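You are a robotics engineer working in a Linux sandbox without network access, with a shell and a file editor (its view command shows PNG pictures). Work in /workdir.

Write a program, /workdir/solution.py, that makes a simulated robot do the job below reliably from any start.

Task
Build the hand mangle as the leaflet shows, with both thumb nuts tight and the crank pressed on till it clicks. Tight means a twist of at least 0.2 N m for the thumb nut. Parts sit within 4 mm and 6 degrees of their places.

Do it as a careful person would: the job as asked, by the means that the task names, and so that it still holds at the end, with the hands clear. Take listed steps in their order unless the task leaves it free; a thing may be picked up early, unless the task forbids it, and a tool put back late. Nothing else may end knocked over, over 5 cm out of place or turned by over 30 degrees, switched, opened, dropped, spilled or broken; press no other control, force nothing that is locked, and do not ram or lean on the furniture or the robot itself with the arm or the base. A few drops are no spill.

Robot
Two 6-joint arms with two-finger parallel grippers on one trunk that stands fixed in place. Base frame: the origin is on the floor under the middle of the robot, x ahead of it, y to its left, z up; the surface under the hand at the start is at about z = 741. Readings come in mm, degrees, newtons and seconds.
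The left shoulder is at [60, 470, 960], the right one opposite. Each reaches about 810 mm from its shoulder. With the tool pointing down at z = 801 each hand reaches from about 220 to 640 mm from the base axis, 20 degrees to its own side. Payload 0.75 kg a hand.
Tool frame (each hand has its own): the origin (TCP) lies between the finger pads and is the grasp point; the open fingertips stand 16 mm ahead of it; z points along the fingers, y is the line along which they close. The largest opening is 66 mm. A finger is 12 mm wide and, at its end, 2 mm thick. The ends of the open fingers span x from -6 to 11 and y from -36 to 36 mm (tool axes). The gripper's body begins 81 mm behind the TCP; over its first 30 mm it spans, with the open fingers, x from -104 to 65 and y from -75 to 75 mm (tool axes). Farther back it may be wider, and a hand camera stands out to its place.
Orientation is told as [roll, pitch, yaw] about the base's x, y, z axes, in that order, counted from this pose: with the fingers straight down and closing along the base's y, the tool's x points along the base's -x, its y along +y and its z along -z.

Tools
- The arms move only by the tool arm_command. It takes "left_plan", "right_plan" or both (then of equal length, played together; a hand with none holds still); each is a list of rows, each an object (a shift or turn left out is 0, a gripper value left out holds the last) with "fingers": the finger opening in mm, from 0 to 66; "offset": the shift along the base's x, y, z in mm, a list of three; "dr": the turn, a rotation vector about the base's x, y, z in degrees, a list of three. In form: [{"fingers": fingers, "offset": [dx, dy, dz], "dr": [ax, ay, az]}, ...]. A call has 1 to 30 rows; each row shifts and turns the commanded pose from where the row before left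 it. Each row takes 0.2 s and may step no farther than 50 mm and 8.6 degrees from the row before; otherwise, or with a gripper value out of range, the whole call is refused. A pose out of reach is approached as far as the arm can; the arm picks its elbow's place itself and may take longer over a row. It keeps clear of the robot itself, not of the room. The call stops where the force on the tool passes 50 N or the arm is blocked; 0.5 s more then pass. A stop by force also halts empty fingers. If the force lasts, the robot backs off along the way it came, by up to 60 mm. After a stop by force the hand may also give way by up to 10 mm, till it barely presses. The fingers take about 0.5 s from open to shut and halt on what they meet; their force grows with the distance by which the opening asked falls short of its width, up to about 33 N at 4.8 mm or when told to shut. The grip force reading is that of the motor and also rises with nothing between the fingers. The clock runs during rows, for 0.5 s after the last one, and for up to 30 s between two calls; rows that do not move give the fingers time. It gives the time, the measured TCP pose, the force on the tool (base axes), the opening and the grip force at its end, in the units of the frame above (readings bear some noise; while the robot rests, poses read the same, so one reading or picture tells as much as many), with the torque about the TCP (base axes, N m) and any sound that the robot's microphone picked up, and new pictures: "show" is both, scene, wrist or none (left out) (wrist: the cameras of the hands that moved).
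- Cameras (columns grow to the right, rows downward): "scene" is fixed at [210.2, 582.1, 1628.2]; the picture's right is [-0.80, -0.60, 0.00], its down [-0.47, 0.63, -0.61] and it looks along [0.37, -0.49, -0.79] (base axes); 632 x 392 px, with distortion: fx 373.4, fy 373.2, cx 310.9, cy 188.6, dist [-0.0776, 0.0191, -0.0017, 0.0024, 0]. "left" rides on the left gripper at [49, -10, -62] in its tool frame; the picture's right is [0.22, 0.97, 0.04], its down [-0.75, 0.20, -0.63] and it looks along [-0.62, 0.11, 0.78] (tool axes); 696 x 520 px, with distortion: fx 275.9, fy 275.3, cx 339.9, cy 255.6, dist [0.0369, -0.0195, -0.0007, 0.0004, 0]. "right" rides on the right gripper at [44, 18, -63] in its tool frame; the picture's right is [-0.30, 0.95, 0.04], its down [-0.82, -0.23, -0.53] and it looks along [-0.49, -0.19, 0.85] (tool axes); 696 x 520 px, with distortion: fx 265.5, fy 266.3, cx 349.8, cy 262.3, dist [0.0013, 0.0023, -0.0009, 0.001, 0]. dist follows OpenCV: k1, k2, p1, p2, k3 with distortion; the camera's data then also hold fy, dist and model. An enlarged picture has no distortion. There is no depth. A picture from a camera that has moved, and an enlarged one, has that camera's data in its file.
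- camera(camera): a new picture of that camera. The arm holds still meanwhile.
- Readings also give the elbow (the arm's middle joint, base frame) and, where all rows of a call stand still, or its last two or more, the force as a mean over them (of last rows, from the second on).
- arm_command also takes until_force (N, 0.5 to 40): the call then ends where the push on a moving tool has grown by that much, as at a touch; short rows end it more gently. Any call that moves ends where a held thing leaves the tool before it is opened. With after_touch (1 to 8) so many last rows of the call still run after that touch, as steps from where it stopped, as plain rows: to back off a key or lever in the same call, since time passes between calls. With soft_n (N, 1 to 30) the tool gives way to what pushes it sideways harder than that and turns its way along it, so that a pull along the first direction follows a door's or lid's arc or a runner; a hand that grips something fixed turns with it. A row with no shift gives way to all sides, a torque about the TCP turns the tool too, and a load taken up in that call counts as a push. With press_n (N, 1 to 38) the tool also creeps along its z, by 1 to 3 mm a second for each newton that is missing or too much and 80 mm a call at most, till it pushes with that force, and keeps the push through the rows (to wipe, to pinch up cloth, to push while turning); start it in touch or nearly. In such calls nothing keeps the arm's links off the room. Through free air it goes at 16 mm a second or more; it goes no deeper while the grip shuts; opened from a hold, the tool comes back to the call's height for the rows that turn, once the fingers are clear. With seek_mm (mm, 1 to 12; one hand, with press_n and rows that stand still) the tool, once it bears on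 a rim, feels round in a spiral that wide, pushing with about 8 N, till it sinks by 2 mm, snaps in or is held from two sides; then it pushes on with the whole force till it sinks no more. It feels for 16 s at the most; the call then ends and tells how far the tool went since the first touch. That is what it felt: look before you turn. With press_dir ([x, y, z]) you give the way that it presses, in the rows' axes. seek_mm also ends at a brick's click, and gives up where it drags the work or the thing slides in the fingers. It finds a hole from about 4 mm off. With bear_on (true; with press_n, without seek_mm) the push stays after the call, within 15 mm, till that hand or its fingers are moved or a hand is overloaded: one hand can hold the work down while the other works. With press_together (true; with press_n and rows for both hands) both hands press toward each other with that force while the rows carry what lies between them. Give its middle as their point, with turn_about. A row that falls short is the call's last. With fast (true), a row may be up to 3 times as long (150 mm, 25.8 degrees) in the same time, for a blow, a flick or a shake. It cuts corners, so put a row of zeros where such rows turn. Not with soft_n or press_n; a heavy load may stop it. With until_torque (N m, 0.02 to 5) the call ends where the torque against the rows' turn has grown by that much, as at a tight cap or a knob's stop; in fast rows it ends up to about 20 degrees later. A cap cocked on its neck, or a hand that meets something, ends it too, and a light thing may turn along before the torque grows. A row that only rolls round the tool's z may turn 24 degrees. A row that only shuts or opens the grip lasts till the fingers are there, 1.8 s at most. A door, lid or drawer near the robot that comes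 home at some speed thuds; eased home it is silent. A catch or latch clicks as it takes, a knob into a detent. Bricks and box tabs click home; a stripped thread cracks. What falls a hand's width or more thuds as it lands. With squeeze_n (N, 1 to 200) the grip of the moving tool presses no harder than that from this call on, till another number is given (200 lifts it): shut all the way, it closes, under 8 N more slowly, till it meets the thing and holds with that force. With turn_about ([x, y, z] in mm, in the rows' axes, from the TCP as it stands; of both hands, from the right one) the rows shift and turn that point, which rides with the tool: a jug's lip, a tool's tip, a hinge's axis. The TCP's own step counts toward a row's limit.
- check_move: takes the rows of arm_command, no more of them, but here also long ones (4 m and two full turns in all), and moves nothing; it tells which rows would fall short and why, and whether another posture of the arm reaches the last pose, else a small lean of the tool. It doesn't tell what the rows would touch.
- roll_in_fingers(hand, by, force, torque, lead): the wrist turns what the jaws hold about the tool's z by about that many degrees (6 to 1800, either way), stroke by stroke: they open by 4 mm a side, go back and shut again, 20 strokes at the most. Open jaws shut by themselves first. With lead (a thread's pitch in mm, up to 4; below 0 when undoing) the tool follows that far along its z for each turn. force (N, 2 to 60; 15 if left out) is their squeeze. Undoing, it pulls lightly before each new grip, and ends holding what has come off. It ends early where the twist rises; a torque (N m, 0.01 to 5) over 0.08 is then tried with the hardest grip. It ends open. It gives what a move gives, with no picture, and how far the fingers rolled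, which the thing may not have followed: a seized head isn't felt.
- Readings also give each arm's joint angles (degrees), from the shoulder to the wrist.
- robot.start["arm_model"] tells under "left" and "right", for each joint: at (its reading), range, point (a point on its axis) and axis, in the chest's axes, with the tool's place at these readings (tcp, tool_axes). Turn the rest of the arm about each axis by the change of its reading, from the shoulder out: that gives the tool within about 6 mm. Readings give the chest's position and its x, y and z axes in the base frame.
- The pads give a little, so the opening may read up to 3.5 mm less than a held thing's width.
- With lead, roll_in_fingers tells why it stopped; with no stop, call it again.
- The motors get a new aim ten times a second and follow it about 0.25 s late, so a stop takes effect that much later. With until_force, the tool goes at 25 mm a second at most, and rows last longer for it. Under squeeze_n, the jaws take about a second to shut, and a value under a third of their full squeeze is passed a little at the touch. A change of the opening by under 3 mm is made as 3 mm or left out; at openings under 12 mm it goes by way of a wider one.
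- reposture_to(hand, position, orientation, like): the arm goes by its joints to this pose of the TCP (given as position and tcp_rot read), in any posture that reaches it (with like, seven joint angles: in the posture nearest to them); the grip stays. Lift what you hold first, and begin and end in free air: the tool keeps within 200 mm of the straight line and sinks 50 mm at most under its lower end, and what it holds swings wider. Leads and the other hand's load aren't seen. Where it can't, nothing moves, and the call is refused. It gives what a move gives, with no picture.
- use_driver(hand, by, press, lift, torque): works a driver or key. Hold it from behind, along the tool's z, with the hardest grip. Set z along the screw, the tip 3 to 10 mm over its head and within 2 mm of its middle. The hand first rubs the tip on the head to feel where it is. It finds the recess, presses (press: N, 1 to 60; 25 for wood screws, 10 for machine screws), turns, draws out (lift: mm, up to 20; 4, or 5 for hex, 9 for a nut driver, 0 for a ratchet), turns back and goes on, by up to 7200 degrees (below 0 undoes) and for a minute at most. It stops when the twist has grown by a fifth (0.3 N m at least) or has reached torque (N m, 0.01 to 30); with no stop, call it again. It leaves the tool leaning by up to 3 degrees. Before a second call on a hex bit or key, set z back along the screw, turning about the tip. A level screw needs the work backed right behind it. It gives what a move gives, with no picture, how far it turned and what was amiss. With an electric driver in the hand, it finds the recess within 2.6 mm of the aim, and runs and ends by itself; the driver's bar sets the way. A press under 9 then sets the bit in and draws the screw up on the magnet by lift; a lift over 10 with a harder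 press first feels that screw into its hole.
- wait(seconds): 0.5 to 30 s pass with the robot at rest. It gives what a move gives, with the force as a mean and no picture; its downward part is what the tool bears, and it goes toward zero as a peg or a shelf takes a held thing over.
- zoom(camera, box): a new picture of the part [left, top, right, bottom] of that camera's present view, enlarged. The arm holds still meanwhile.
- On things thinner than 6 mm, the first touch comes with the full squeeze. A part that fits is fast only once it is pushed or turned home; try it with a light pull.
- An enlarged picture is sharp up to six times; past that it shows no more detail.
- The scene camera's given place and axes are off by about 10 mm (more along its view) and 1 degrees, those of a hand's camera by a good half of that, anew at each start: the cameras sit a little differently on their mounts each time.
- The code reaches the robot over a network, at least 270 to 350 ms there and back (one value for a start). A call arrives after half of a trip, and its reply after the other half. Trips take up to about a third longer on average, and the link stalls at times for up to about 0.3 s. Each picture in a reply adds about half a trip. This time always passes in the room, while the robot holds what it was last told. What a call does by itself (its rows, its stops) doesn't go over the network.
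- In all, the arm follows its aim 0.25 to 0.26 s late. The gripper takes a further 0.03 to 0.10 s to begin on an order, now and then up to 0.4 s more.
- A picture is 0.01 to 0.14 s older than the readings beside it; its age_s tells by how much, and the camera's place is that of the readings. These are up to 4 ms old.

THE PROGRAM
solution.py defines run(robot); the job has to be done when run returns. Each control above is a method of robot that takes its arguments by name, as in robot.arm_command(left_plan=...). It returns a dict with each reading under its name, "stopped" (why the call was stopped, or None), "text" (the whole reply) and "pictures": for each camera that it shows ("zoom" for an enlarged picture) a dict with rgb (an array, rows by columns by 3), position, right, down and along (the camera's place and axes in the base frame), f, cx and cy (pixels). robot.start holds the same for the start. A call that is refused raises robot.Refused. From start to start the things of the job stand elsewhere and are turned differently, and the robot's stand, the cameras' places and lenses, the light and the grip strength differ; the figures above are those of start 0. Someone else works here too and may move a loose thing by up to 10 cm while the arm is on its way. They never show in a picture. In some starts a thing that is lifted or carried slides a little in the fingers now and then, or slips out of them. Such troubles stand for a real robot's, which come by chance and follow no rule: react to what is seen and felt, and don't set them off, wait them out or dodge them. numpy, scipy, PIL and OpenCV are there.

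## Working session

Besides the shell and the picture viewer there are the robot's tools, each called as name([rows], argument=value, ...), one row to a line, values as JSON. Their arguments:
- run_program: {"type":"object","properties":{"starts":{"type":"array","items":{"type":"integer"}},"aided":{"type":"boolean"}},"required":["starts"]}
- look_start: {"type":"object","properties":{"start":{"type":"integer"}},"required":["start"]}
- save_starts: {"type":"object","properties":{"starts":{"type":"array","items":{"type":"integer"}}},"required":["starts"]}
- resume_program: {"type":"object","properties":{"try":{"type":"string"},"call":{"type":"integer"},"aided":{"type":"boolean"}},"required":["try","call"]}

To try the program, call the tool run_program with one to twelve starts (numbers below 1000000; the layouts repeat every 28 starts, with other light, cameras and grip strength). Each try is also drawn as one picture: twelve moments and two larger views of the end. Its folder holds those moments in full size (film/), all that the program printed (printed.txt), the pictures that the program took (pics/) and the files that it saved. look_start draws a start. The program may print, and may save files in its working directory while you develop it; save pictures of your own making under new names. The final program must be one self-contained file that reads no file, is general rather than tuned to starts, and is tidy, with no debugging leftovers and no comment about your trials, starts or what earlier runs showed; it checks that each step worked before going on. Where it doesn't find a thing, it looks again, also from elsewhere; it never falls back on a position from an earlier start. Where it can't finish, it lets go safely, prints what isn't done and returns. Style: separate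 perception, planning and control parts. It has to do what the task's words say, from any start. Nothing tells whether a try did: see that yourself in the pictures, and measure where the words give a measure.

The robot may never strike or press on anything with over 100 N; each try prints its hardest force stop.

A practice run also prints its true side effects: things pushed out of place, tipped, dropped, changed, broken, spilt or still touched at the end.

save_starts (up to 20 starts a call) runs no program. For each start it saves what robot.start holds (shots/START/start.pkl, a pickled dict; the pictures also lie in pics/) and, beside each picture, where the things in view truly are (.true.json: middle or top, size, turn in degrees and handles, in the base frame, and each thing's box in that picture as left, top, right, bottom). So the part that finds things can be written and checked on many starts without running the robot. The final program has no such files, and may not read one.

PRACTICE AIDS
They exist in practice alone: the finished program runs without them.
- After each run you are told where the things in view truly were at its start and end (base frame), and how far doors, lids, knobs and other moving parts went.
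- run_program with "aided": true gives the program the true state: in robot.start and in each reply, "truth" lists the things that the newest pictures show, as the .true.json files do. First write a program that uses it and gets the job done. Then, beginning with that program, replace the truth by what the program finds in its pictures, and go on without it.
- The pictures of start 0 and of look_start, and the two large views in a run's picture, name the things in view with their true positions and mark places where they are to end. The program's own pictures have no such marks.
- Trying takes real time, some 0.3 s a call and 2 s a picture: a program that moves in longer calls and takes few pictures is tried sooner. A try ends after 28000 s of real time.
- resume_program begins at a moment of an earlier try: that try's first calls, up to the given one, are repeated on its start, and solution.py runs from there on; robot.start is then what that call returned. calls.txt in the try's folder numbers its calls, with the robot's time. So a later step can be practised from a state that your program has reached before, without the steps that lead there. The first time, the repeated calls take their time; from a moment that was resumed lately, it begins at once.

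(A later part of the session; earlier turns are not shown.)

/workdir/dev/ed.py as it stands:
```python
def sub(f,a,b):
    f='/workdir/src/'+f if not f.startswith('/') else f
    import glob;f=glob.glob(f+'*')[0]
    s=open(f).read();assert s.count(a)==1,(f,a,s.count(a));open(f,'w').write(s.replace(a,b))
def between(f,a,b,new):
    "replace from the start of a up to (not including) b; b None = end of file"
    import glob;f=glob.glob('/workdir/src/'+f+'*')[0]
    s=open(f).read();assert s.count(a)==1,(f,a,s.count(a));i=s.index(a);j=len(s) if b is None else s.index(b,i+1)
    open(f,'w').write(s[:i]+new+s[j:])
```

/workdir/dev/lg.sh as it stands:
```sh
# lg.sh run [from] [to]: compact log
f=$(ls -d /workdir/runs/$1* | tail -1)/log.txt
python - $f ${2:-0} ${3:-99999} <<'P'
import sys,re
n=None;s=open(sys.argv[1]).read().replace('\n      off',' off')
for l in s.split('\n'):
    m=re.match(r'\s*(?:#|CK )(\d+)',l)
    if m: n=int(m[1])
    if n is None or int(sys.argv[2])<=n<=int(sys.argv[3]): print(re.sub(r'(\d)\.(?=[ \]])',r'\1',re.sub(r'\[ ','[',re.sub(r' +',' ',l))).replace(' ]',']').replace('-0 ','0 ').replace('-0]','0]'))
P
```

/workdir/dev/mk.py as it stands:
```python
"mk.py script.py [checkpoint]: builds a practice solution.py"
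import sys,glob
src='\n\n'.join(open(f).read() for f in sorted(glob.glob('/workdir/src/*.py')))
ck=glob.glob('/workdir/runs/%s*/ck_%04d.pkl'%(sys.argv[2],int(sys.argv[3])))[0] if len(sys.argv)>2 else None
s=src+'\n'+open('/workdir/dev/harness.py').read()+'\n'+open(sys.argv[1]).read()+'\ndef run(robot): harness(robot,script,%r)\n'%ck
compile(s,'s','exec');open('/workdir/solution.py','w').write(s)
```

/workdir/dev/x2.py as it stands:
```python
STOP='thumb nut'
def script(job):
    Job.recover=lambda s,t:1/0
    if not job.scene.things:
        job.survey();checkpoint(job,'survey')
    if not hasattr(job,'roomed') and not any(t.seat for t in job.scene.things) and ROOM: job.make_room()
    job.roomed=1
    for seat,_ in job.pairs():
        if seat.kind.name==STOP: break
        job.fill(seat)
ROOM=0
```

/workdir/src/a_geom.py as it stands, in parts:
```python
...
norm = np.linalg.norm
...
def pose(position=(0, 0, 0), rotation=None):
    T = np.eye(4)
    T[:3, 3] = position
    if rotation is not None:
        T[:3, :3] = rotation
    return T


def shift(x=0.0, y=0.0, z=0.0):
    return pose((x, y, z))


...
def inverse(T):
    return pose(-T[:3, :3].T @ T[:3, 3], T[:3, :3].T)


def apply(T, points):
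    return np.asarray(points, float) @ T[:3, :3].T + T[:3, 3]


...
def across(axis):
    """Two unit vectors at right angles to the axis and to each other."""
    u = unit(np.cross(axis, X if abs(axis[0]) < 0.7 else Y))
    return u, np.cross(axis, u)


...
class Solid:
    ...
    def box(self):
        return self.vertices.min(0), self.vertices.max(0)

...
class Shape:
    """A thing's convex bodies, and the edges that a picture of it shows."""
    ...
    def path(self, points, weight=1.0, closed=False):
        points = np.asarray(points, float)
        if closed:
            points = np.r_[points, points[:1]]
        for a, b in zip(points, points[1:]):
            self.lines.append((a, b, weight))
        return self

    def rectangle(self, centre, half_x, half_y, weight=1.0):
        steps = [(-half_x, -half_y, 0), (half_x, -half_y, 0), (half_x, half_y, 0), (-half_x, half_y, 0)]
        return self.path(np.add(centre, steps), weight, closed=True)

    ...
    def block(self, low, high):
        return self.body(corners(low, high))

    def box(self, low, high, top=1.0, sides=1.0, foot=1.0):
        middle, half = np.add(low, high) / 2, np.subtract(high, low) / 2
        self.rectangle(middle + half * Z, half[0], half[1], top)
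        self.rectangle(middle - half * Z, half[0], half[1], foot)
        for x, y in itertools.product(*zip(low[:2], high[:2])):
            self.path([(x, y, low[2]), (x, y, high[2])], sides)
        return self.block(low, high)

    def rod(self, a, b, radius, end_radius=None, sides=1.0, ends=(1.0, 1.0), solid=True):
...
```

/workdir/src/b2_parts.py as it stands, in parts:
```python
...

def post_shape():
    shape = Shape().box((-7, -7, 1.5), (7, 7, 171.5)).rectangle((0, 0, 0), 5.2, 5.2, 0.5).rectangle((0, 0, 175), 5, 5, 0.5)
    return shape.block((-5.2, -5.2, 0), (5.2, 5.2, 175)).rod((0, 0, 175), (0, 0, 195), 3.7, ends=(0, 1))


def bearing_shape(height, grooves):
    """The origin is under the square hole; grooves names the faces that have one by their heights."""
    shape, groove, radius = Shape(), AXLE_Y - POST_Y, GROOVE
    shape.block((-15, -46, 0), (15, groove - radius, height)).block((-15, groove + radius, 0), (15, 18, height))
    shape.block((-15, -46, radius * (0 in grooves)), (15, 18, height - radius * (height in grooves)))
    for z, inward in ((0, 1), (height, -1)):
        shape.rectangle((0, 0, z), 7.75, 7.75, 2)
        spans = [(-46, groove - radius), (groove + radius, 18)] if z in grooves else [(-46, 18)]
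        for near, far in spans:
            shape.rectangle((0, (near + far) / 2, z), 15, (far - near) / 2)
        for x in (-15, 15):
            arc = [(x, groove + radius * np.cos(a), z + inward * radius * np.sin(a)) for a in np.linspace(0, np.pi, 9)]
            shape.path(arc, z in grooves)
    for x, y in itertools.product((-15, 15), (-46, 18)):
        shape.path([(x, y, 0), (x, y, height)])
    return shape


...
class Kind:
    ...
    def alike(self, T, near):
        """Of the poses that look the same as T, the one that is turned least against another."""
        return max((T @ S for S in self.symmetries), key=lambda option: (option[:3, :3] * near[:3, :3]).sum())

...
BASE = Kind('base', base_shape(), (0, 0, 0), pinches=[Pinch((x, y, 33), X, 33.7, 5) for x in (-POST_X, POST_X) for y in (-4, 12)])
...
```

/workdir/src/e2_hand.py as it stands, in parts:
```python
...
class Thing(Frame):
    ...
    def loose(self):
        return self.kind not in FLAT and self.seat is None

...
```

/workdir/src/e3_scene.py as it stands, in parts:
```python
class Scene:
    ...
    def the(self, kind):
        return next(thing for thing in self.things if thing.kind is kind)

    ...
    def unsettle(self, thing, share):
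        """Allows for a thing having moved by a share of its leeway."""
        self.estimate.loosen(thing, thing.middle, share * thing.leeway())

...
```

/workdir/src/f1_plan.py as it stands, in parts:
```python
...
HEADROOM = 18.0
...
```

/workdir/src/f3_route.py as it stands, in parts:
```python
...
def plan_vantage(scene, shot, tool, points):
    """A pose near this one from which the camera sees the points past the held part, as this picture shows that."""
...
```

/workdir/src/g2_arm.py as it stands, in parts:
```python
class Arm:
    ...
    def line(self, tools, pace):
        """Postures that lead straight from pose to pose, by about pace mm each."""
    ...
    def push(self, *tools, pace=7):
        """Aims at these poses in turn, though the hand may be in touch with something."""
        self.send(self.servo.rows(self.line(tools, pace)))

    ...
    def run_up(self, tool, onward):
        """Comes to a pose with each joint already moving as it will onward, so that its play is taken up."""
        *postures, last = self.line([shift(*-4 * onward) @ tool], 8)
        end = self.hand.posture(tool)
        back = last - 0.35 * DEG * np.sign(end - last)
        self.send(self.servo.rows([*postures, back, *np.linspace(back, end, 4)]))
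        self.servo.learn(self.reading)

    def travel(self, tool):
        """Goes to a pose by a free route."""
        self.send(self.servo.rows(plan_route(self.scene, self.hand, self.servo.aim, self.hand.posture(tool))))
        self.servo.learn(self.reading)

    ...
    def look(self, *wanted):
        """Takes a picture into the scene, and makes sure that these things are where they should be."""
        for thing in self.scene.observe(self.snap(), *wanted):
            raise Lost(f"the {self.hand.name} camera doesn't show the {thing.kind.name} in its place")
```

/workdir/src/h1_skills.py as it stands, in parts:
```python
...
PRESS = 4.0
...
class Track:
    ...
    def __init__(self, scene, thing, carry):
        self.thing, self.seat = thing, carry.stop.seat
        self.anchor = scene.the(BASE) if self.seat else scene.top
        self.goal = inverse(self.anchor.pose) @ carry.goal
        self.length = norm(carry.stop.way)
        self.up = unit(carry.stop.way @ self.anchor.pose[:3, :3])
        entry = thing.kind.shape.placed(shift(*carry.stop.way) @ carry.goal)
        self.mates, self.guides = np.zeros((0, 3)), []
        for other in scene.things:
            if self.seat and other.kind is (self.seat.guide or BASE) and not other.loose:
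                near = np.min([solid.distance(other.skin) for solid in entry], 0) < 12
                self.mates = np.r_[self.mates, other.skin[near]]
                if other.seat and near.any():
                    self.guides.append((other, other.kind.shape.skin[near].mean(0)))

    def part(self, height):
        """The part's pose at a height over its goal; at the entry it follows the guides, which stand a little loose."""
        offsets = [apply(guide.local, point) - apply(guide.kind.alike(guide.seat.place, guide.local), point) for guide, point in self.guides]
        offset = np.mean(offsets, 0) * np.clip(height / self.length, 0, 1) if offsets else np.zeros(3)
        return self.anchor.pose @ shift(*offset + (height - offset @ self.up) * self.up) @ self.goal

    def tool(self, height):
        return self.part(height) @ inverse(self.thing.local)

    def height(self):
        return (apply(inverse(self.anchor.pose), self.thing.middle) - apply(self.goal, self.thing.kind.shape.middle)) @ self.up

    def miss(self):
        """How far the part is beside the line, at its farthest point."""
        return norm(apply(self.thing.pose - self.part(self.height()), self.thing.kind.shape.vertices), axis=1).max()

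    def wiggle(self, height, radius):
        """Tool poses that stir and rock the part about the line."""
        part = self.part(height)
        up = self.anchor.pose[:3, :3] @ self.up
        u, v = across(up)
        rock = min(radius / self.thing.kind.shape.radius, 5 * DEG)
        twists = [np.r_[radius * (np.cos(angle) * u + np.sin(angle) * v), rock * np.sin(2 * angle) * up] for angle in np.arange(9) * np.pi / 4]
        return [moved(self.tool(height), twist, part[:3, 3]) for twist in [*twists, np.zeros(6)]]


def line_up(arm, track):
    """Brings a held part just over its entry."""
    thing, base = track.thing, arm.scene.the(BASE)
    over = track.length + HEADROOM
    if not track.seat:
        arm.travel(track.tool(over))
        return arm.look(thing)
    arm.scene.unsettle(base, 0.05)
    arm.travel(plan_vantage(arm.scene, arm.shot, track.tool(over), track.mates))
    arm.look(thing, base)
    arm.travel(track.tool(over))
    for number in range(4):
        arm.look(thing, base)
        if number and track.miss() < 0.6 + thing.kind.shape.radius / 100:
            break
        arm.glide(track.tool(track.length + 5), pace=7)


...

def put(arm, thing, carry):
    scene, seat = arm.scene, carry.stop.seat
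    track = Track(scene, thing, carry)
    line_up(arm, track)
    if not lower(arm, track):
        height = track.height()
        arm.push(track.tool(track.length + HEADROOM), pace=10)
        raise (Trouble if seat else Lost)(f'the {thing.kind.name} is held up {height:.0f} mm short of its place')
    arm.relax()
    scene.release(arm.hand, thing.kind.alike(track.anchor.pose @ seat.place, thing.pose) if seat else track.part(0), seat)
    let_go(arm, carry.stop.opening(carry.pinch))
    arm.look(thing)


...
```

View /workdir/start0/pics/000_scene.png

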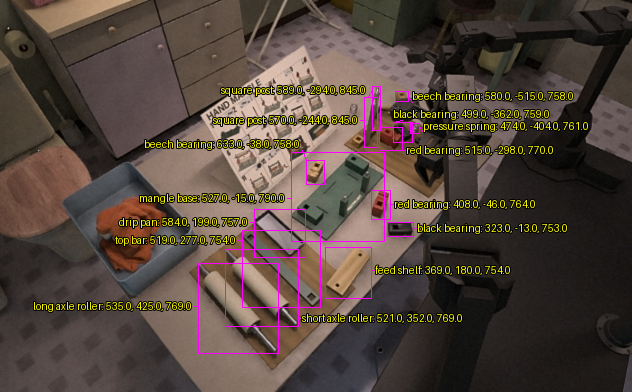

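View /workdir/leaf.png

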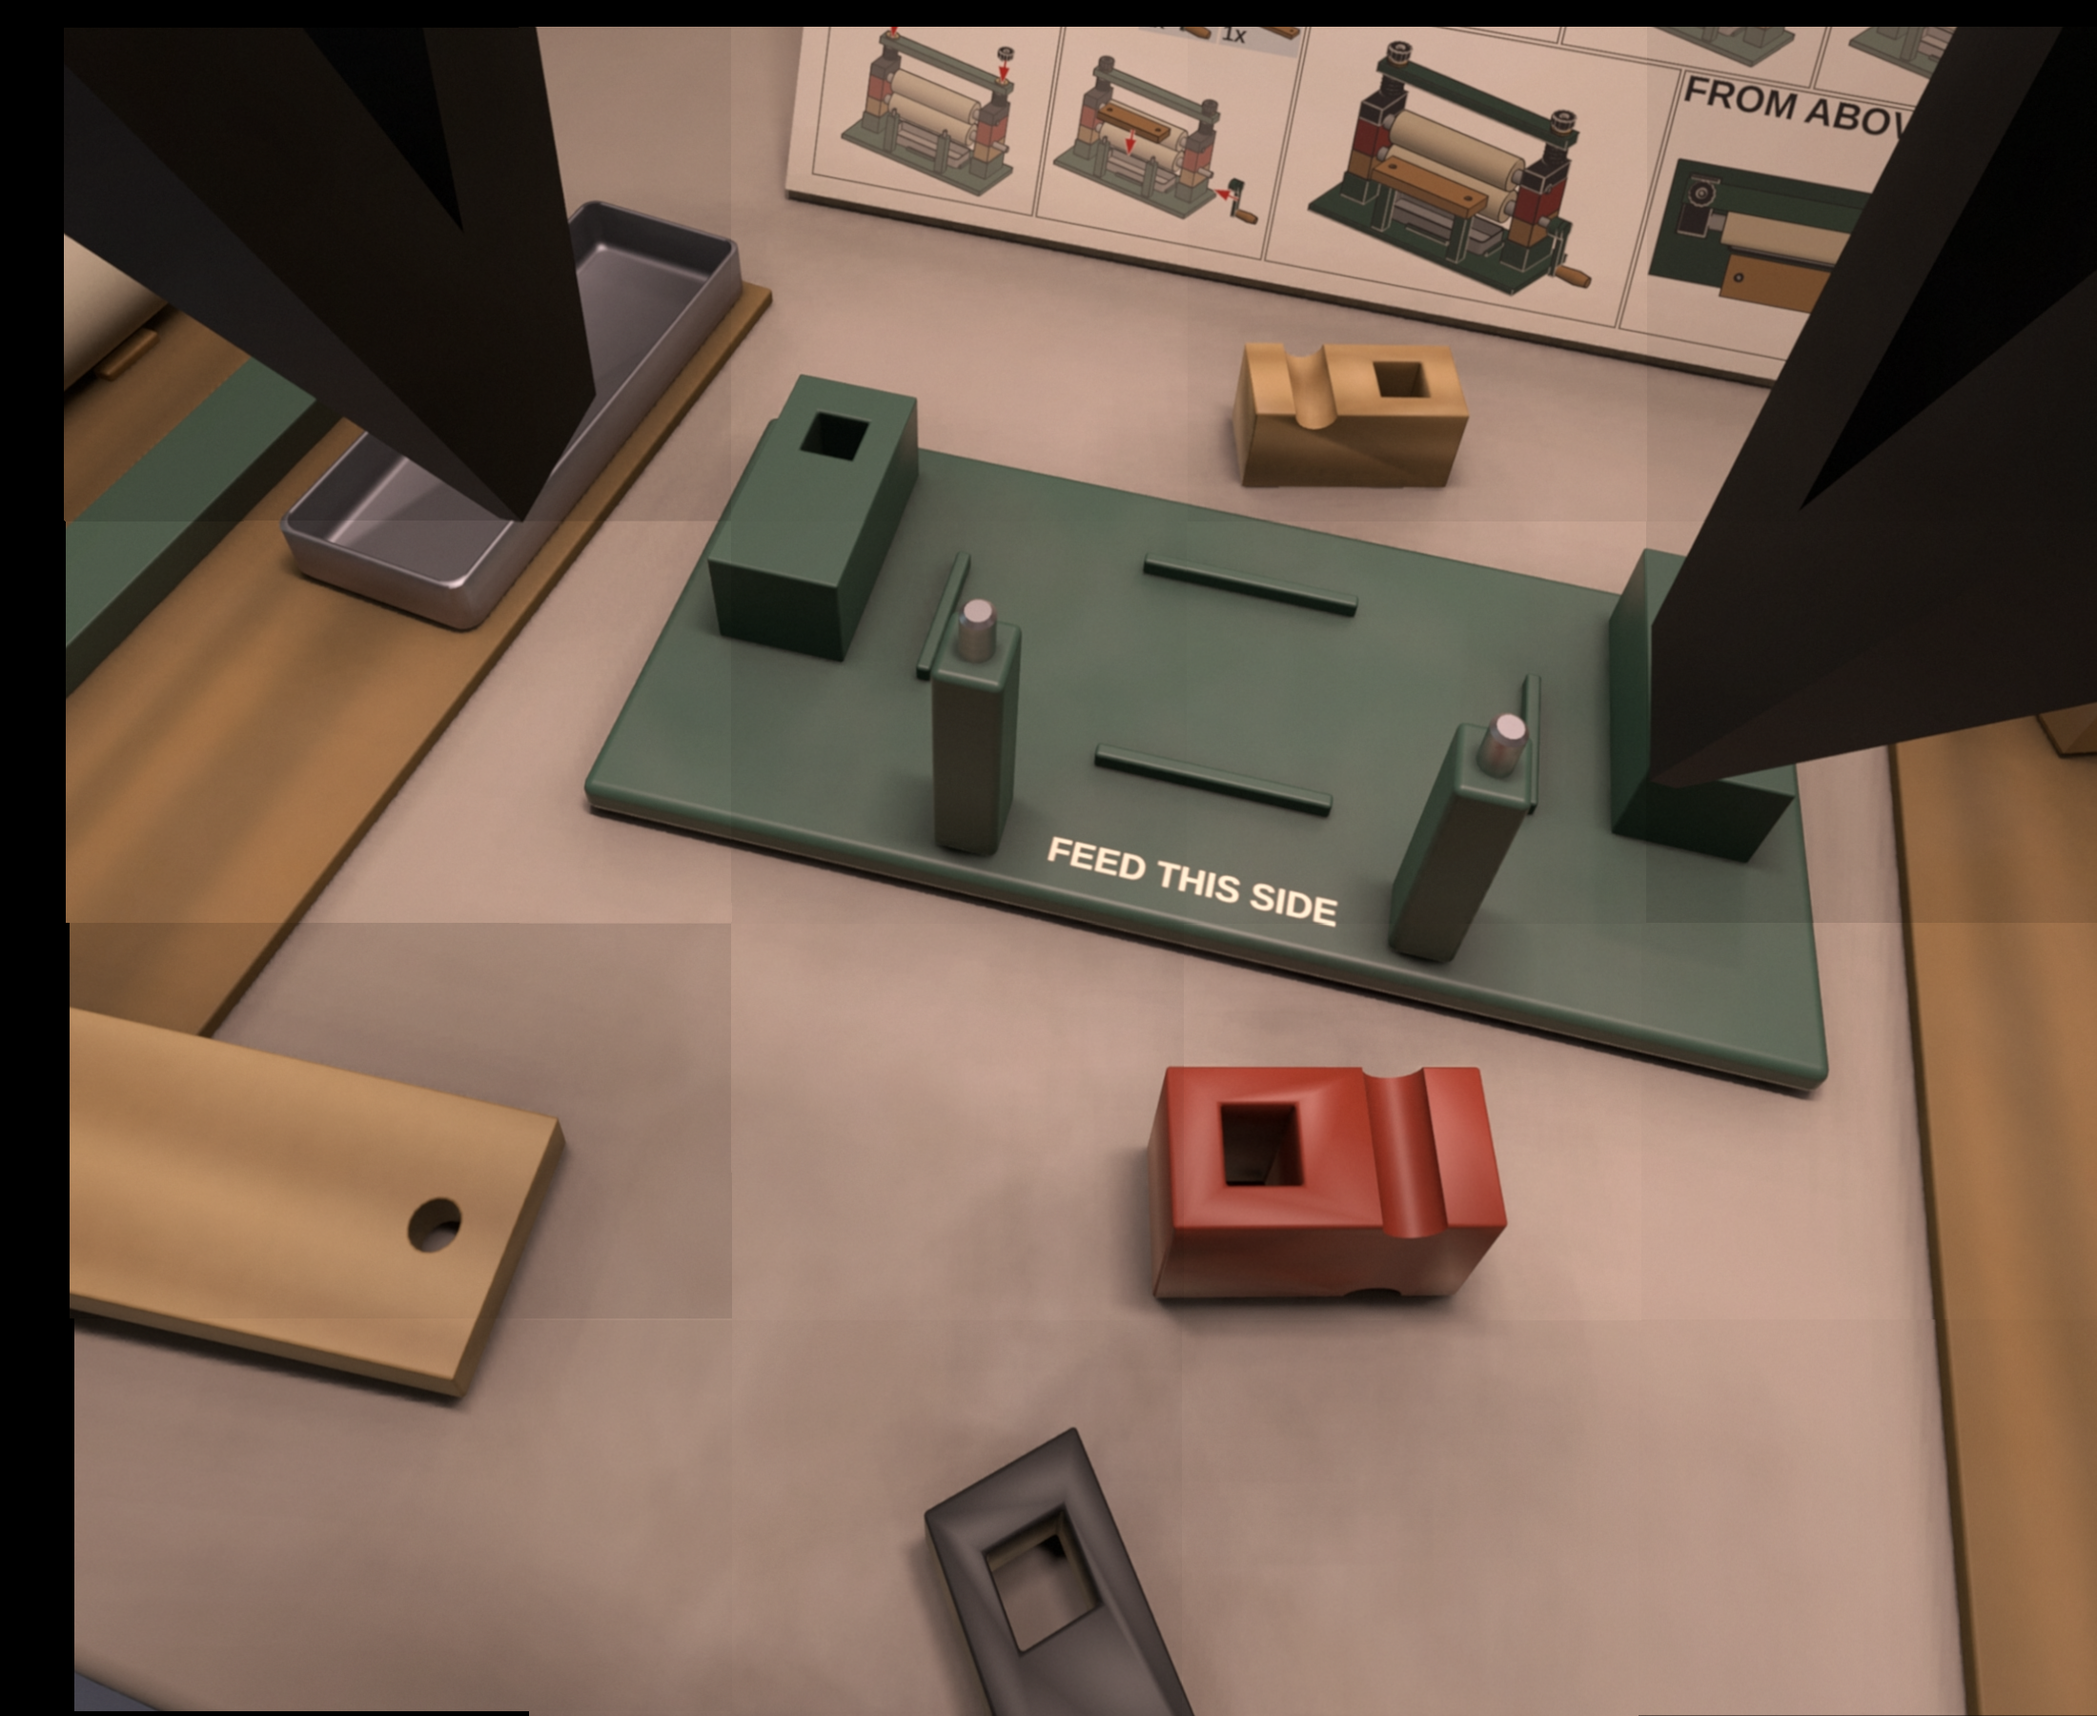

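```bash
cd /workdir/dev; cat > /tmp/e.py <<'E'
import sys;sys.path.insert(0,'/workdir/dev')
from ed import *
between('b2','def post_shape','def bearing_shape','''def post_shape():
    shape = Shape().box((-7, -7, 2.5), (7, 7, 172)).rectangle((0, 0, 0), 5.2, 5.2, 0.5).rectangle((0, 0, 175), 5.65, 5.65)
    shape.block((-5.2, -5.2, 0), (5.2, 5.2, 175)).rod((0, 0, 175), (0, 0, 192), 4, ends=(0, 0))
    return shape.rod((0, 0, 192), (0, 0, 195), 4, 3, ends=(0, 2))


''')
between('h1','    def part(self, height)','def put(','''    def part(self, height):
        """The part's pose at a height over its goal; at the entry it follows the guides, which stand a little loose."""
        offsets = [apply(guide.local, point) - apply(guide.kind.alike(guide.seat.place, guide.local), point) for guide, point in self.guides]
        offset = self.aside + (np.mean(offsets, 0) * np.clip(height / self.length, 0, 1) if offsets else 0)
        return self.anchor.pose @ shift(*offset + (height - offset @ self.up) * self.up) @ self.goal

    def tool(self, height):
        return self.part(height) @ inverse(self.thing.local)

    @property
    def onward(self):
        return -self.anchor.pose[:3, :3] @ self.up

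    def height(self):
        return (apply(inverse(self.anchor.pose), self.thing.middle) - apply(self.goal, self.thing.kind.shape.middle)) @ self.up

    def miss(self):
        """How far the part is beside the line, at its farthest point."""
        return norm(apply(self.thing.pose - self.part(self.height()), self.thing.kind.shape.vertices), axis=1).max()


def bring_over(arm, track):
    """Brings a held part over its entry, with a look at the entry on the way."""
    thing, base = track.thing, arm.scene.the(BASE)
    wanted = (thing, base) if track.seat else (thing,)
    if track.seat:
        arm.scene.unsettle(base, 0.05)
        arm.travel(plan_vantage(arm.scene, arm.shot, track.tool(track.length + HEADROOM), track.mates))
        arm.look(*wanted)
    arm.travel(track.tool(track.length + HEADROOM))
    arm.look(*wanted)


def line_up(arm, track, height):
    """Brings a held part onto its line at some height."""
    for _ in range(3):
        arm.run_up(track.tool(height), track.onward)
        arm.look(track.thing)
        if track.miss() < 0.9 + track.thing.kind.shape.radius / 100:
            break


def descend(arm, track):
    """Lowers a held part in short steps till it is held up; returns whether it has come to its goal."""
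    top = track.height()
    while True:
        before = track.height()
        aim = max(before - min(11 + 0.4 * (top - before), 30), -PRESS) if track.seat else -PRESS
        arm.push(track.tool(aim))
        if aim == -PRESS or before - track.height() < 0.55 * (before - aim):
            return track.height() < 2.5


def lower(arm, track):
    """Lowers a held part into its seat; where it is held up, lifts it a little and tries beside the line."""
    u, v = across(track.up)
    height = track.length
    for track.aside in (0 * u, 0 * u, 1.8 * u, -1.8 * u, 1.8 * v, -1.8 * v):
        line_up(arm, track, height + 4)
        if descend(arm, track):
            return True
        arm.look(track.thing)
        height = track.height()
    return False


''')
sub('h1','''        self.mates, self.guides = np.zeros((0, 3)), []''','''        self.mates, self.guides, self.aside = np.zeros((0, 3)), [], np.zeros(3)''')
sub('h1','''    line_up(arm, track)
    if not lower(arm, track):''','''    bring_over(arm, track)
    if not (lower if seat else descend)(arm, track):''')
E
python /tmp/e.py; python mk.py x2.py 020 212
```

```text
(no output)
```

resume_program(try="020_start2", call=212, aided=true)

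```text
start 2: the program ran to its end; ended at 650 s after 148 calls; force stops 0; side effects: mangle driven is still touched; picture: runs/022_start2/film.png
truly, at the start (base frame, mm): mangle base middle [539.0, -49.0, 789.0], turned -99.0 degrees; drip pan middle [596.0, 171.0, 757.0], turned 175.0 degrees; feed shelf middle [367.0, 31.0, 748.0], turned 154.0 degrees; top bar middle [512.0, 233.0, 754.0], turned 176.0 degrees; long axle roller middle [529.0, 393.0, 769.0], turned 85.0 degrees; short axle roller middle [521.0, 318.0, 769.0], turned 85.0 degrees; square post middle [552.0, -264.0, 844.0], turned 88.0 degrees; beech bearing middle [681.0, -395.0, 757.0], turned -162.0 degrees; red bearing middle [463.0, -319.0, 769.0], turned 58.0 degrees; black bearing middle [469.0, -234.0, 758.0], turned 104.0 degrees; pressure spring middle [360.0, -325.0, 761.0], turned 144.0 degrees; thick washer middle [366.0, -383.0, 757.0], turned -93.0 degrees; square post middle [548.0, -315.0, 844.0], turned 79.0 degrees; beech bearing middle [418.0, -577.0, 757.0], turned 28.0 degrees; red bearing middle [328.0, -127.0, 763.0], turned 148.0 degrees; black bearing middle [398.0, -110.0, 752.0], turned -167.0 degrees
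truly, at the end (base frame, mm): mangle base middle [462.0, -22.0, 789.0], turned -87.0 degrees; drip pan middle [466.0, -22.0, 763.0], turned 93.0 degrees; feed shelf middle [498.0, 495.0, 748.0], turned 179.0 degrees; top bar middle [512.0, 233.0, 754.0], turned 176.0 degrees; long axle roller middle [467.0, -35.0, 836.0], turned -177.0 degrees; short axle roller middle [521.0, 318.0, 769.0], turned 85.0 degrees; square post middle [489.0, 96.0, 850.0], turned -179.0 degrees; beech bearing middle [475.0, 97.0, 802.0], turned -91.0 degrees; red bearing middle [463.0, -319.0, 769.0], turned 58.0 degrees; black bearing middle [469.0, -234.0, 758.0], turned 104.0 degrees; pressure spring middle [360.0, -325.0, 761.0], turned 144.0 degrees; thick washer middle [366.0, -383.0, 757.0], turned -93.0 degrees; square post middle [501.0, -137.0, 850.0], turned 3.0 degrees; beech bearing middle [486.0, -138.0, 802.0], turned -87.0 degrees; red bearing middle [328.0, -127.0, 763.0], turned 148.0 degrees; black bearing middle [368.0, 498.0, 752.0], turned 0.0 degrees
Trouble('the long axle roller is held up 11 mm short of its place') [('harness', 2528), ('script', 2541), ('fill', 2420), ('carry', 2373), ('put', 2267)] raise (Trouble if seat else Lost)(f'the {thing.kind.name} is held up {height:.0f} mm short of its place')
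calls 360 time 650.1 cpu 17 MB 155
```

```bash
cd /workdir/dev; bash lg.sh 022 222 400
```

```text
 #222 425s R 30 [516.3 -158.7 1006.1] F [-9 -8 -5] w 13.2 
 #223 428s R 8 [497.9 -115.4 941.9] F [-8 -8 -2] w 13.2 
 #224 look 0.1s base 81/463 d0.9,0.1 e(3,4,-1) | post* 85/211 d0.1,0.1 e(4,6,-1)
 #225 430s R 1 [500.7 -139.6 938.9] F [10 9 0] w 13.2 
 #226 look 0.3s base 79>80/494 d0.1,0.0 e(3,4,-1) | post* 88/211 d0.0,0.0 e(3,5,-0)
 #227 433s R 6 [499.3 -137.4 926.3] F [0 1 2] w 13.2 offR [0.4 0.7 0.4 -0.1 -0.1 0.3]
 #228 look 0.1s base 80/515 d0.1,0.1 e(3,4,-1) | post* 87/210 d0.2,0.1 e(3,5,-0)
 miss 0.5 h 4.2 [0.3 -0.2 0 -0.1 0 0.4]
 #229 435s R 2 [498.8 -137.4 915.3] F [2 2 2] w 13.2 off [0.1 0.5 -0.1 -0.1 0 -0.2]
 #230 436s R 3 [498.8 -136.8 898.8] F [1 1 2] w 13.2 off [0.1 1 -1.1 -0.2 0 -0.3]
 #231 438s R 2 [498.7 -136.7 890.4] F [1 2 7] w 13.2 off [0.1 1 2.3 0 -0.2 0.1]
 #232 439s R 1 [499 -136.2 892.3] F [0 -1 -5] w 13.2 
 #233 440s R 1 f19 [500.4 -135.1 894.4] F [6 6 -2] w 19.2 
 #234 442s R 6 [484.4 -137.1 948.6] F [2 0 -4] w 19.2 off [0.7 0.3 -1 0.1 0.3 0.1]
 #235 look 0.2s base 76/507 d0.2,0.1 e(3,4,-1) | post 75>75/144 d1.0,0.3 e(4,5,1)
 seated [0.3 0.4 -0.5 -0.2 0.3 0]
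CK 235 beech
 #236 450s R 28 [273.6 -506.9 1101.6] F [6 0 3] w 19.2 
PICK beech left pinch (0, -36, 23) skew [0 0] lean 30/29 from [314.3 -42.7 739.7] to [491 101.1 782.9] seat cpu 3
 #237 451s L 1 f44 [276.8 481.1 1101] F [4 1 4] w 44.1 
 #238 455s L 14 [320.7 40.4 845.5] F [-3 5 2] w 44.1 
 #239 look 0.1s base 76/344 d2.0,0.1 e(3,5,-1) | beech 81/303 d1.5,0.1 e(1,4,-1)
 #240 457s L 3 [323.1 19.3 806.6] F [-4 5 2] w 44.1 off [0.7 1.5 -0.7 0 0.5 0]
 #241 look 0.1s base 97/84 d0.1,0.0 e(3,5,-1) | beech 82/399 d0.6,0.3 e(1,4,-1)
 #242 460s L 5 [324 3.1 780.1] F [-4 6 3] w 44.1 off [0.9 0 -0.5 0 0 0.3]
 #243 462s L 1 f0 [324.7 1.5 780.2] F [-1 3 1] w 29.1 
 #244 463s L 4 [323.3 1.4 813] F [-1 1 -5] w 29.1 off [0.3 0.3 -0.4 0.1 0 0]
 #245 look 0.2s base 80/125 d1.1,0.1 e(3,4,-1) | beech* 89/347 d0.8,1.1 e(1,5,-2) | red 82/49 d0.7,0.1
PUT beech left pinch (0, -36, 23) skew [0 0] lean 30/30 from [314.2 -43 771.8] to [491.9 101.1 783] seat cpu 3
 #246 471s L 30 [363.1 134.9 951.5] F [5 -7 -1] w 29.1 
 #247 473s L 7 [419.5 142.4 991.2] F [-4 5 -2] w 29.1 
 #248 look 0.3s base 77>77/397 d0.5,0.1 e(3,5,-1) | beech* 82/349 d0.2,0.3 e(3,6,-2) | post 71/116 d1.8,0.6
 #249 475s L 2 [442.3 103.9 994.7] F [-6 8 -3] w 29.1 
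 #250 look 0.1s base 83/276 d0.4,0.0 e(3,5,-1) | beech* 80/348 d0.2,0.3 e(4,7,-3)
 #251 478s L 6 [442.6 104.1 978.1] F [1 -1 3] w 29.1 offR [1 0.1 -1.2 -0.2 0 0.2]
 #252 look 0.1s base 86/287 d0.3,0.0 e(3,5,-1) | beech* 82/349 d0.1,0.1 e(4,6,-3)
 miss 1.5 h 2.8 [1.4 0.5 0 -0.2 0 0.1]
 #253 481s L 5 [441.1 103 978.3] F [1 -2 3] w 29.1 offR [-0.3 -1 -1.1 -0.1 -0.2 0.1]
 #254 look 0.1s base 84/289 d0.1,0.0 e(3,5,-1) | beech* 83/348 d0.1,0.2 e(4,7,-3)
 miss 0.9 h 2.5 [0.3 -0.9 0.1 -0.1 -0.4 0]
 #255 483s L 2 [440.2 104.1 967.8] F [1 -1 3] w 29.1 off [-1.1 -0.1 0.5 0 -0.1 -0.3]
 #256 484s L 3 [440.3 104.1 953.9] F [1 -1 2] w 29.1 off [-1.2 -0.5 1.1 -0.1 -0.2 -0.2]
 #257 486s L 3 [440.9 104.6 934.1] F [1 -1 2] w 29.1 off [-1 -0.6 0.7 -0.2 -0.1 -0.4]
 #258 488s L 5 [441.5 106 905.6] F [-2 1 1] w 29.1 off [-0.8 0.1 0 -0.1 0 -0.3]
 #259 490s L 5 [442.4 106.7 876.3] F [1 -2 2] w 29.1 off [-0.3 0.1 0.5 0 0.2 0.2]
 #260 492s L 5 [443.6 107.2 846.7] F [1 -1 2] w 29.1 off [0.1 -0.5 0.2 -0.1 -0.2 -0.2]
 #261 493s L 5 [443.3 108 817] F [1 0 2] w 29.1 off [-0.9 -0.4 -0.3 -0.1 0 -0.4]
 #262 495s L 2 [444.3 108.5 811.6] F [-2 2 9] w 29.1 off [0 -0.2 3.1 -0.2 -0.3 -0.3]
 #263 496s L 1 [444.4 108.6 811.8] F [4 -5 -2] w 29.1 
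 #264 497s L 1 f35 [444.5 108.4 811.9] F [6 -6 -3] w 35.1 
 #265 499s L 6 [412.3 104.4 862.3] F [5 -8 -4] w 35.1 off [-1.3 -0.9 -1 -0.2 0 -0.1]
 #266 look 0.2s base 82/419 d0.7,0.2 e(3,5,-1) | beech 83/267 d0.5,0.4 e(3,5,-3) | post 87/74 d0.1,0.0 | pan 69/494 d0.3,0.2
 seated [0.6 0.7 0 0.3 0.2 -0.2]
CK 266 beech
 #267 506s L 23 [278.8 482.6 1102.2] F [4 1 4] w 35.1 
PICK beech right pinch (0, -28, 23) skew [0 0] lean 37/37 from [415.5 -560.5 741.1] to [504.5 -132.3 784] seat cpu 5
 #268 507s R 1 f44 [272.7 -506.4 1101.9] F [4 -1 2] w 44.1 
 #269 510s R 10 [445.7 -639.8 831.6] F [-9 5 0] w 44.1 
 #270 look 0.1s beech 86/279 d1.4,0.2 e(5,4,1) | crank 73/263 d1.5,2.5
 #271 512s R 4 [433.4 -609.4 795.4] F [9 -6 -5] w 44.1 off [0 2.3 -0.9 0.3 0.2 0]
 #272 look 0.2s beech 79>81/342 d0.6,0.1 e(5,4,1) | crank 74/260 d0.5,0.3
 #273 515s R 4 [423.4 -594.6 772.8] F [2 -1 2] w 44.1 off [-1.4 1.3 0 0 0.3 -0.3]
 #274 516s R 1 f0 [423.4 -594.2 771.3] F [6 -3 6] w 29.1 
 #275 518s R 4 [422.1 -592.1 804] F [8 -4 -4] w 29.1 off [-1.2 2.3 -0.1 0 -0.2 -0.1]
 #276 look 0.1s beech* 88/325 d0.7,0.7 e(5,4,1) | crank 76/206 d0.6,0.1
PUT beech right pinch (0, -28, 23) skew [0 0] lean 37/37 from [414.4 -558.7 774.5] to [504.6 -132.2 783.9] seat cpu 5
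 #277 526s R 30 [502 -204.8 1052.6] F [-6 -4 -2] w 29.1 
 #278 528s R 5 [471.5 -113.6 1005.2] F [-2 -3 1] w 29.1 
 #279 look 0.1s base 90/135 d0.6,0.0 e(3,5,-2) | beech* 82/326 d0.2,0.3 e(4,5,-1) | post 70/74 d1.2,0.3
 #280 530s R 1 [473 -138.8 1001.1] F [5 7 0] w 29.1 
 #281 look 0.1s base 90/146 d0.2,0.0 e(3,5,-2) | beech* 83/326 d0.0,0.1 e(4,6,-1)
 #282 532s R 6 [469.4 -137 984.1] F [0 1 4] w 29.1 offR [-1.4 0.5 -2.4 0 0.3 0.3]
 #283 look 0.1s base 85/181 d0.2,0.0 e(3,5,-2) | beech* 83/326 d0.0,0.0 e(4,6,-1)
 miss 2.0 h 1.1 [-1.6 0.8 0 -0.1 0.2 0.4]
 #284 535s R 5 [470.5 -137.8 985.8] F [1 1 2] w 29.1 offR [-0.5 -0.2 -0.8 0 0.1 0]
 #285 look 0.1s base 86/170 d0.1,0.0 e(3,5,-2) | beech* 83/326 d0.0,0.1 e(4,6,-2)
 miss 0.6 h 2.9 [-0.6 -0.1 0 -0.1 0.1 0.1]
 #286 537s R 2 [470.8 -137.9 974.8] F [0 2 2] w 29.1 off [-0.2 -0.5 0.2 -0.1 0.2 0]
 #287 538s R 3 [471.2 -137.4 959.2] F [1 1 2] w 29.1 off [0.2 -0.4 -0.2 -0.1 0.1 -0.1]
 #288 540s R 4 [471.8 -137.4 936.8] F [1 1 2] w 29.1 off [0.9 -1 -0.8 -0.1 0.2 -0.4]
 #289 542s R 5 [471.8 -136.2 906] F [1 1 3] w 29.1 off [0.9 -0.7 -0.8 -0.2 -0.1 -0.3]
 #290 544s R 5 [471.4 -134.7 875.9] F [1 2 4] w 29.1 off [0.6 0.1 -0.1 0 0 -0.2]
 #291 546s R 5 [472.2 -134.1 845.3] F [1 1 2] w 29.1 off [1.4 -0.1 -0.7 -0.1 0 -0.5]
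 #292 547s R 5 [471.9 -132.8 818.4] F [-5 -2 10] w 29.1 off [1.2 0.3 3 0.2 -0.3 -0.1]
 #293 548s R 1 [472 -132.7 818.3] F [-6 -4 11] w 29.1 off [1.3 0.4 4.2 0.2 -0.4 -0.1]
 #294 550s R 1 [472 -132.7 818.2] F [-3 -3 -1] w 29.1 
 #295 551s R 1 f35 [472.9 -132.3 819] F [1 1 -3] w 35.1 
 #296 553s R 6 [437.1 -136 864.4] F [4 6 -3] w 35.1 off [1.8 -1.2 -1.6 -0.2 0.1 -0.1]
 #297 look 0.2s base 78/444 d0.8,0.1 e(3,4,-2) | beech 82/255 d1.1,0.8 e(3,5,-2) | post 92/173 d0.9,0.1 | pan 73/322 d0.4,0.2
 seated [-1.1 0.8 0 0.2 0.7 -0.1]
CK 297 long
 #298 560s R 24 [271.4 -506.9 1101.9] F [3 0 2] w 35.1 
PICK long left pinch (0, 0, 0) skew [0 0] lean 7/16 from [545.1 397.6 760] to [470.3 -17.2 816.4] seat cpu 7
 #299 562s L 1 f58 [276.5 481.9 1102.7] F [4 1 2] w 58.2 
 #300 564s L 9 [552.8 387.3 845.4] F [-9 1 -1] w 58.2 
 #301 look 0.1s long 87/317 d2.8,0.2 e(3,6,-8) | short 91/190 d1.9,0.4
 #302 567s L 3 [553 392.5 804.7] F [2 0 1] w 58.2 off [2.3 1.5 0.8 -0.2 0.1 -0.3]
 #303 look 0.2s long 89/342 d1.2,0.1 e(2,6,-7) | short 93/72 d0.1,0.0 | shelf 85/348 d3.0,1.2
 #304 569s L 5 [546.3 392.8 773.6] F [2 0 3] w 58.2 off [-0.2 1.3 -0.9 0.1 0.1 0.3]
 #305 571s L 1 f0 [545.5 391.6 772.8] F [-3 0 2] w 42.9 
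 #306 573s L 4 [545.3 391.1 802.8] F [3 0 -10] w 42.9 off [0.1 0 -2.9 0 0.4 0.3]
 #307 look 0.2s long* 86/361 d1.0,0.4 e(2,7,-6) | short 98/86 d0.4,0.1 | shelf 87/353 d0.6,0.2
PUT long left pinch (0, 0, 0) skew [0 0] lean 8/16 from [543.9 397.6 793.3] to [470.2 -17.1 816.6] seat cpu 7
 #308 578s L 17 [398.1 -9.6 879.4] F [-7 10 -5] w 42.9 
 #309 look 0.2s long* 82/358 d0.1,0.1 e(2,6,-2)
 #310 581s L 5 [470.5 -12.4 850.1] F [-11 13 -5] w 42.9 
 #311 look 0.5s base 83/216 d2.0,0.2 e(3,5,-1) | long* 75>75/358 d0.3,0.2 e(3,5,-2) | post 85/79 d0.1,0.4 | pan 88/185 d0.1,0.1 | beech 80/23 d0.1,0.0
 #312 584s L 6 [464.5 -9.7 825.3] F [9 -11 0] w 42.9 offR [-2 1.3 -10.6 0.5 0.3 -0.3]
 #313 look 0.3s base 80/216 d0.3,0.1 e(3,5,-1) | long* 83/363 d0.2,0.7 e(3,5,-2) | post 88/80 d0.1,0.1 | pan 89/198 d0.1,0.1 | beech 74/83 d0.9,1.1
 miss 3.7 h -6.5 [-1.2 1.1 0.3 1.1 0.4 -0.3]
 #314 587s L 6 [464.8 -9.5 825.5] F [9 -11 -3] w 42.9 offR [-1.5 1.3 -10.2 0.7 0.7 -0.2]
 #315 look 0.3s base 79/200 d0.1,0.0 e(3,5,-1) | long* 81/368 d0.1,0.5 e(3,5,-2) | post 86/78 d0.1,0.0 | pan 89/200 d0.1,0.0 | beech 73/88 d0.4,0.6
 miss 3.5 h -6.4 [-1 1.3 0.3 1.1 0.8 -0.2]
 #316 590s L 6 [464.7 -7.9 825.6] F [5 -4 -5] w 42.9 offR [-1.8 2.6 -9.9 0.8 0.4 -0.1]
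 #317 look 0.6s base 80/215 d0.1,0.0 e(3,5,-1) | long* 79>78/370 d0.4,0.7 e(3,4,-2) | post 88/77 d0.2,0.0 | pan 89/202 d0.1,0.0 | beech 74/84 d0.4,0.1
 miss 4.5 h -6.6 [-0.9 2.5 0.4 1.3 0.5 0.1]
 #318 592s L 2 [468.1 -11.7 826.1] F [12 -14 -6] w 42.9 off [1.7 -1.5 7.3 -0.2 -0.2 0.1]
 #319 look 0.5s base 82/184 d0.1,0.0 e(3,5,-1) | long* 77>78/373 d0.3,1.4 e(4,5,-2) | post 83/61 d0.1,0.1 | pan 87/215 d0.1,0.0 | beech 64/98 d0.3,0.1
 #320 596s L 6 [466.5 -10.6 825.6] F [12 -12 -2] w 42.9 offR [-0.8 -0.8 -4.8 0.3 0 -0.3]
 #321 look 0.3s base 79/205 d0.2,0.0 e(3,5,-1) | long* 80/368 d0.1,1.1 e(3,5,-2) | post 83/55 d0.2,0.1 | pan 89/213 d0.1,0.0 | beech 70/99 d0.1,0.1
 miss 3.6 h -6.8 [-0.2 -0.9 0.3 1.3 0.2 -0.1]
 #322 599s L 6 [465.9 -8.2 825.7] F [11 -13 -3] w 42.9 offR [-1.7 1.4 -4.8 0.3 0.3 -0.4]
 #323 look 0.3s base 80/207 d0.1,0.0 e(3,5,-1) | long* 80/353 d0.4,1.3 e(3,5,-2) | post 89/53 d0.1,0.0 | pan 86/211 d0.1,0.0 | beech 75/89 d0.2,0.0
 miss 4.3 h -6.9 [-1.1 1.1 0.4 1.5 0.5 -0.1]
 #324 602s L 6 [466.7 -8 825.9] F [12 -12 -3] w 42.9 offR [-1.2 1.2 -4.7 0.5 0.5 0]
 #325 look 0.3s base 78/200 d0.2,0.0 e(3,5,-1) | long* 80/349 d0.1,1.0 e(3,5,-2) | post 82/46 d0.1,0.0 | pan 86/212 d0.1,0.0 | beech 81/87 d0.2,0.0
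 miss 3.8 h -6.8 [-0.6 1 0.4 1.3 0.6 0.2]
 #326 604s L 2 [467.5 -11.1 826.6] F [13 -14 -9] w 42.9 off [-0.7 -2.2 7.3 -0.5 0 0.3]
 #327 look 0.3s base 81/206 d0.1,0.0 e(3,5,-1) | long* 81/349 d0.0,0.1 e(3,4,-2) | post 84/39 d0.0,0.0 | pan 88/206 d0.1,0.0 | beech 75/98 d0.1,0.2
 #328 606s L 6 [467.2 -7.3 825.3] F [7 -7 -4] w 42.9 offR [-2.9 1.4 -5.3 0.2 0.5 0.6]
 #329 look 0.3s base 77/190 d0.1,0.0 e(3,5,-1) | long* 83/349 d0.1,0.9 e(3,4,-2) | post 78/41 d0.0,0.0 | pan 87/215 d0.1,0.0 | beech 75/89 d0.2,0.1
 miss 5.4 h -7.4 [-2.5 1.6 0.3 1.1 0.7 0.7]
 #330 609s L 6 [468.5 -7.8 823.6] F [8 -7 -4] w 42.9 offR [-2.2 0.6 -7.2 0.3 0.5 0.1]
 #331 look 0.3s base 78/194 d0.2,0.0 e(3,5,-1) | long* 83/348 d0.0,0.1 e(3,5,-1) | post 74/29 d0.1,0.0 | pan 88/212 d0.1,0.0 | beech 75/96 d0.1,0.0
 miss 2.4 h -8.9 [-1.7 0.9 0.1 0.3 0.6 0.1]
 #332 612s L 6 [468.3 -7.8 825.1] F [11 -10 -7] w 42.9 offR [-2.2 0.4 -5.8 0.2 0.7 0]
 #333 look 0.3s base 78/178 d0.2,0.0 e(3,5,-1) | long* 83/349 d0.0,0.1 e(3,4,-2) | post 81/28 d0.0,0.0 | pan 89/210 d0.1,0.0 | beech 75/91 d0.1,0.1
 miss 2.0 h -7.9 [-1.6 0.5 0.1 0.1 0.8 0]
 #334 614s L 1 [470.6 -8.4 825.9] F [-3 4 -5] w 42.9 off [0.1 0.2 6.5 -0.1 0.3 0.5]
 #335 look 0.2s base 78/180 d0.1,0.0 e(3,5,-1) | long* 82/350 d0.1,0.0 e(2,5,-2) | post 66/26 d0.1,0.0 | pan 85/207 d0.0,0.0 | beech 77/90 d0.3,0.1
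 #336 617s L 7 [466.6 -6.6 824.8] F [0 0 -9] w 42.9 offR [-0.6 2 -6.3 0.5 0.4 -0.1]
 #337 look 0.3s base 57/262 d0.5,0.1 e(3,5,-1) | long* 81/349 d0.2,0.2 e(3,4,-2) | post 81/34 d0.3,0.0 | pan 84/208 d0.0,0.0 | beech 74/96 d0.5,0.0
 miss 2.6 h -8.3 [0 2.2 0.1 0.3 0.6 -0.4]
 #338 620s L 6 [467.6 -6.5 827.9] F [11 -11 -7] w 42.9 offR [0.7 1.8 -3.5 0.5 0.4 0.6]
 #339 look 0.3s base 80/191 d0.3,0.0 e(3,5,-1) | long* 80/350 d0.2,0.2 e(3,4,-2) | post 81/43 d0.1,0.0 | pan 89/210 d0.0,0.0 | beech 71/80 d0.2,0.1
 miss 4.1 h -4.7 [1.2 2.1 0.1 0.6 0.4 0.7]
 #340 623s L 5 [466.2 -6.8 826.3] F [11 -12 -6] w 42.9 offR [-0.9 1.6 -4.9 0.5 0.1 -0.1]
 #341 look 0.3s base 66/244 d0.1,0.0 e(3,5,-1) | long* 80/349 d0.1,0.2 e(3,4,-2) | post 79/39 d0.0,0.0 | pan 84/206 d0.1,0.0 | beech 76/89 d0.1,0.1
 miss 2.5 h -6.4 [-0.6 1.8 0.1 0.5 0.2 -0.1]
 #342 625s L 2 [466.7 -8.8 826.8] F [1 0 -4] w 42.9 off [-0.5 -0.1 7.3 -0.1 0.1 0.2]
 #343 look 0.5s base 74/243 d0.0,0.0 e(3,5,-1) | long* 78>78/348 d0.1,0.2 e(3,4,-2) | post 84/35 d0.0,0.0 | pan 85/202 d0.1,0.0 | beech 84/88 d0.1,0.0
 #344 628s L 6 [467.8 -5.3 827.7] F [10 -10 -6] w 42.9 offR [-1.3 1.1 -3.3 0.1 0.2 0.1]
 #345 look 0.2s base 73/215 d0.1,0.0 e(3,5,-1) | long* 80/349 d0.3,0.5 e(3,4,-1) | post 83/33 d0.0,0.0 | pan 88/213 d0.0,0.0 | beech 74/84 d0.1,0.0
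 miss 2.4 h -5.0 [-0.9 1.2 0.1 0.5 0.4 0.2]
 #346 631s L 5 [467.6 -3.4 826.8] F [12 -13 -8] w 42.9 offR [-1.4 2.8 -4.4 0.6 0.5 0]
 #347 look 0.2s base 70/204 d0.1,0.0 e(3,5,-1) | long* 81/349 d0.2,0.6 e(3,4,-1) | post 81/35 d0.0,0.0 | pan 86/215 d0.1,0.0 | beech 66/82 d0.1,0.0
 miss 4.6 h -6.1 [-1.2 3.1 0.3 1.1 0.6 0.1]
 #348 634s L 6 [468.8 -5.9 829.2] F [3 -3 -7] w 42.9 offR [-0.6 0.2 -2.3 0.1 0.7 0.4]
 #349 look 0.3s base 75/222 d0.1,0.0 e(3,5,-1) | long* 81/350 d0.0,0.1 e(3,4,-2) | post 79/29 d0.0,0.0 | pan 88/207 d0.1,0.0 | beech 73/82 d0.0,0.0
 miss 1.4 h -3.6 [-0.3 0.5 0 0.1 0.7 0.4]
 #350 636s L 2 [469.3 -8.2 827.5] F [6 -7 -6] w 42.9 off [-0.3 -2 7.9 -0.3 -0.3 0]
 #351 look 0.5s base 78/221 d0.1,0.0 e(3,5,-1) | long* 79>79/349 d0.1,0.1 e(3,4,-1) | post 77/23 d0.0,0.0 | pan 88/202 d0.1,0.0 | beech 70/84 d0.0,0.0
 #352 640s L 7 [469.2 -11.4 836.4] F [4 -5 -7] w 42.9 offR [-0.4 -1.6 4.7 -0.5 0 0.2]
 #353 look 0.5s base 86/197 d0.2,0.0 e(3,5,-1) | long* 79>79/349 d0.1,0.0 e(3,4,-2) | pan 88/185 d0.1,0.0 | beech 72/64 d0.0,0.0
 miss 2.5 h 3.8 [-0.4 -1.9 -0.1 -0.5 0 0.2]
 #354 642s L 5 [470.8 -10.6 836.2] F [2 -2 -6] w 42.9 offR [1.3 -0.9 4.5 -0.4 -0.3 -0.1]
 #355 look 0.4s base 87/197 d0.1,0.0 e(3,5,-1) | long* 70>70/351 d0.1,0.0 e(3,4,-1) | post 81/26 d0.1,0.0 | pan 86/186 d0.1,0.0 | beech 66/66 d0.1,0.0
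 miss 2.4 h 3.9 [1.2 -1.5 -0.1 -0.5 -0.3 0]
 #356 645s L 5 [470.1 -10.6 836.4] F [4 -4 -6] w 42.9 offR [0.6 -0.8 4.6 -0.3 -0.2 -0.1]
 #357 look 0.4s base 87/200 d0.1,0.0 e(3,5,-1) | long* 78>78/348 d0.2,0.2 e(3,4,-1) | post 82/26 d0.0,0.0 | pan 86/185 d0.0,0.0 | beech 70/65 d0.0,0.0
 miss 2.3 h 4.0 [0.6 -1.3 -0.1 -0.6 -0.1 -0.2]
 #358 648s L 2 [470.1 -11.6 834.1] F [2 -1 -2] w 42.9 off [0.4 -1.7 8.6 -0.7 -0.7 -0.2]
 #359 look 0.4s base 86/198 d0.1,0.0 e(3,5,-1) | long* 72>72/350 d0.2,0.2 e(3,4,-1) | pan 87/186 d0.1,0.0 | beech 68/68 d0.1,0.0
 #360 650s L 3 [467.9 -9.2 841.3] F [12 -14 -15] w 42.9 off [-1.2 0.8 -9.2 0.6 0.5 0.2]
CK 360 end
```

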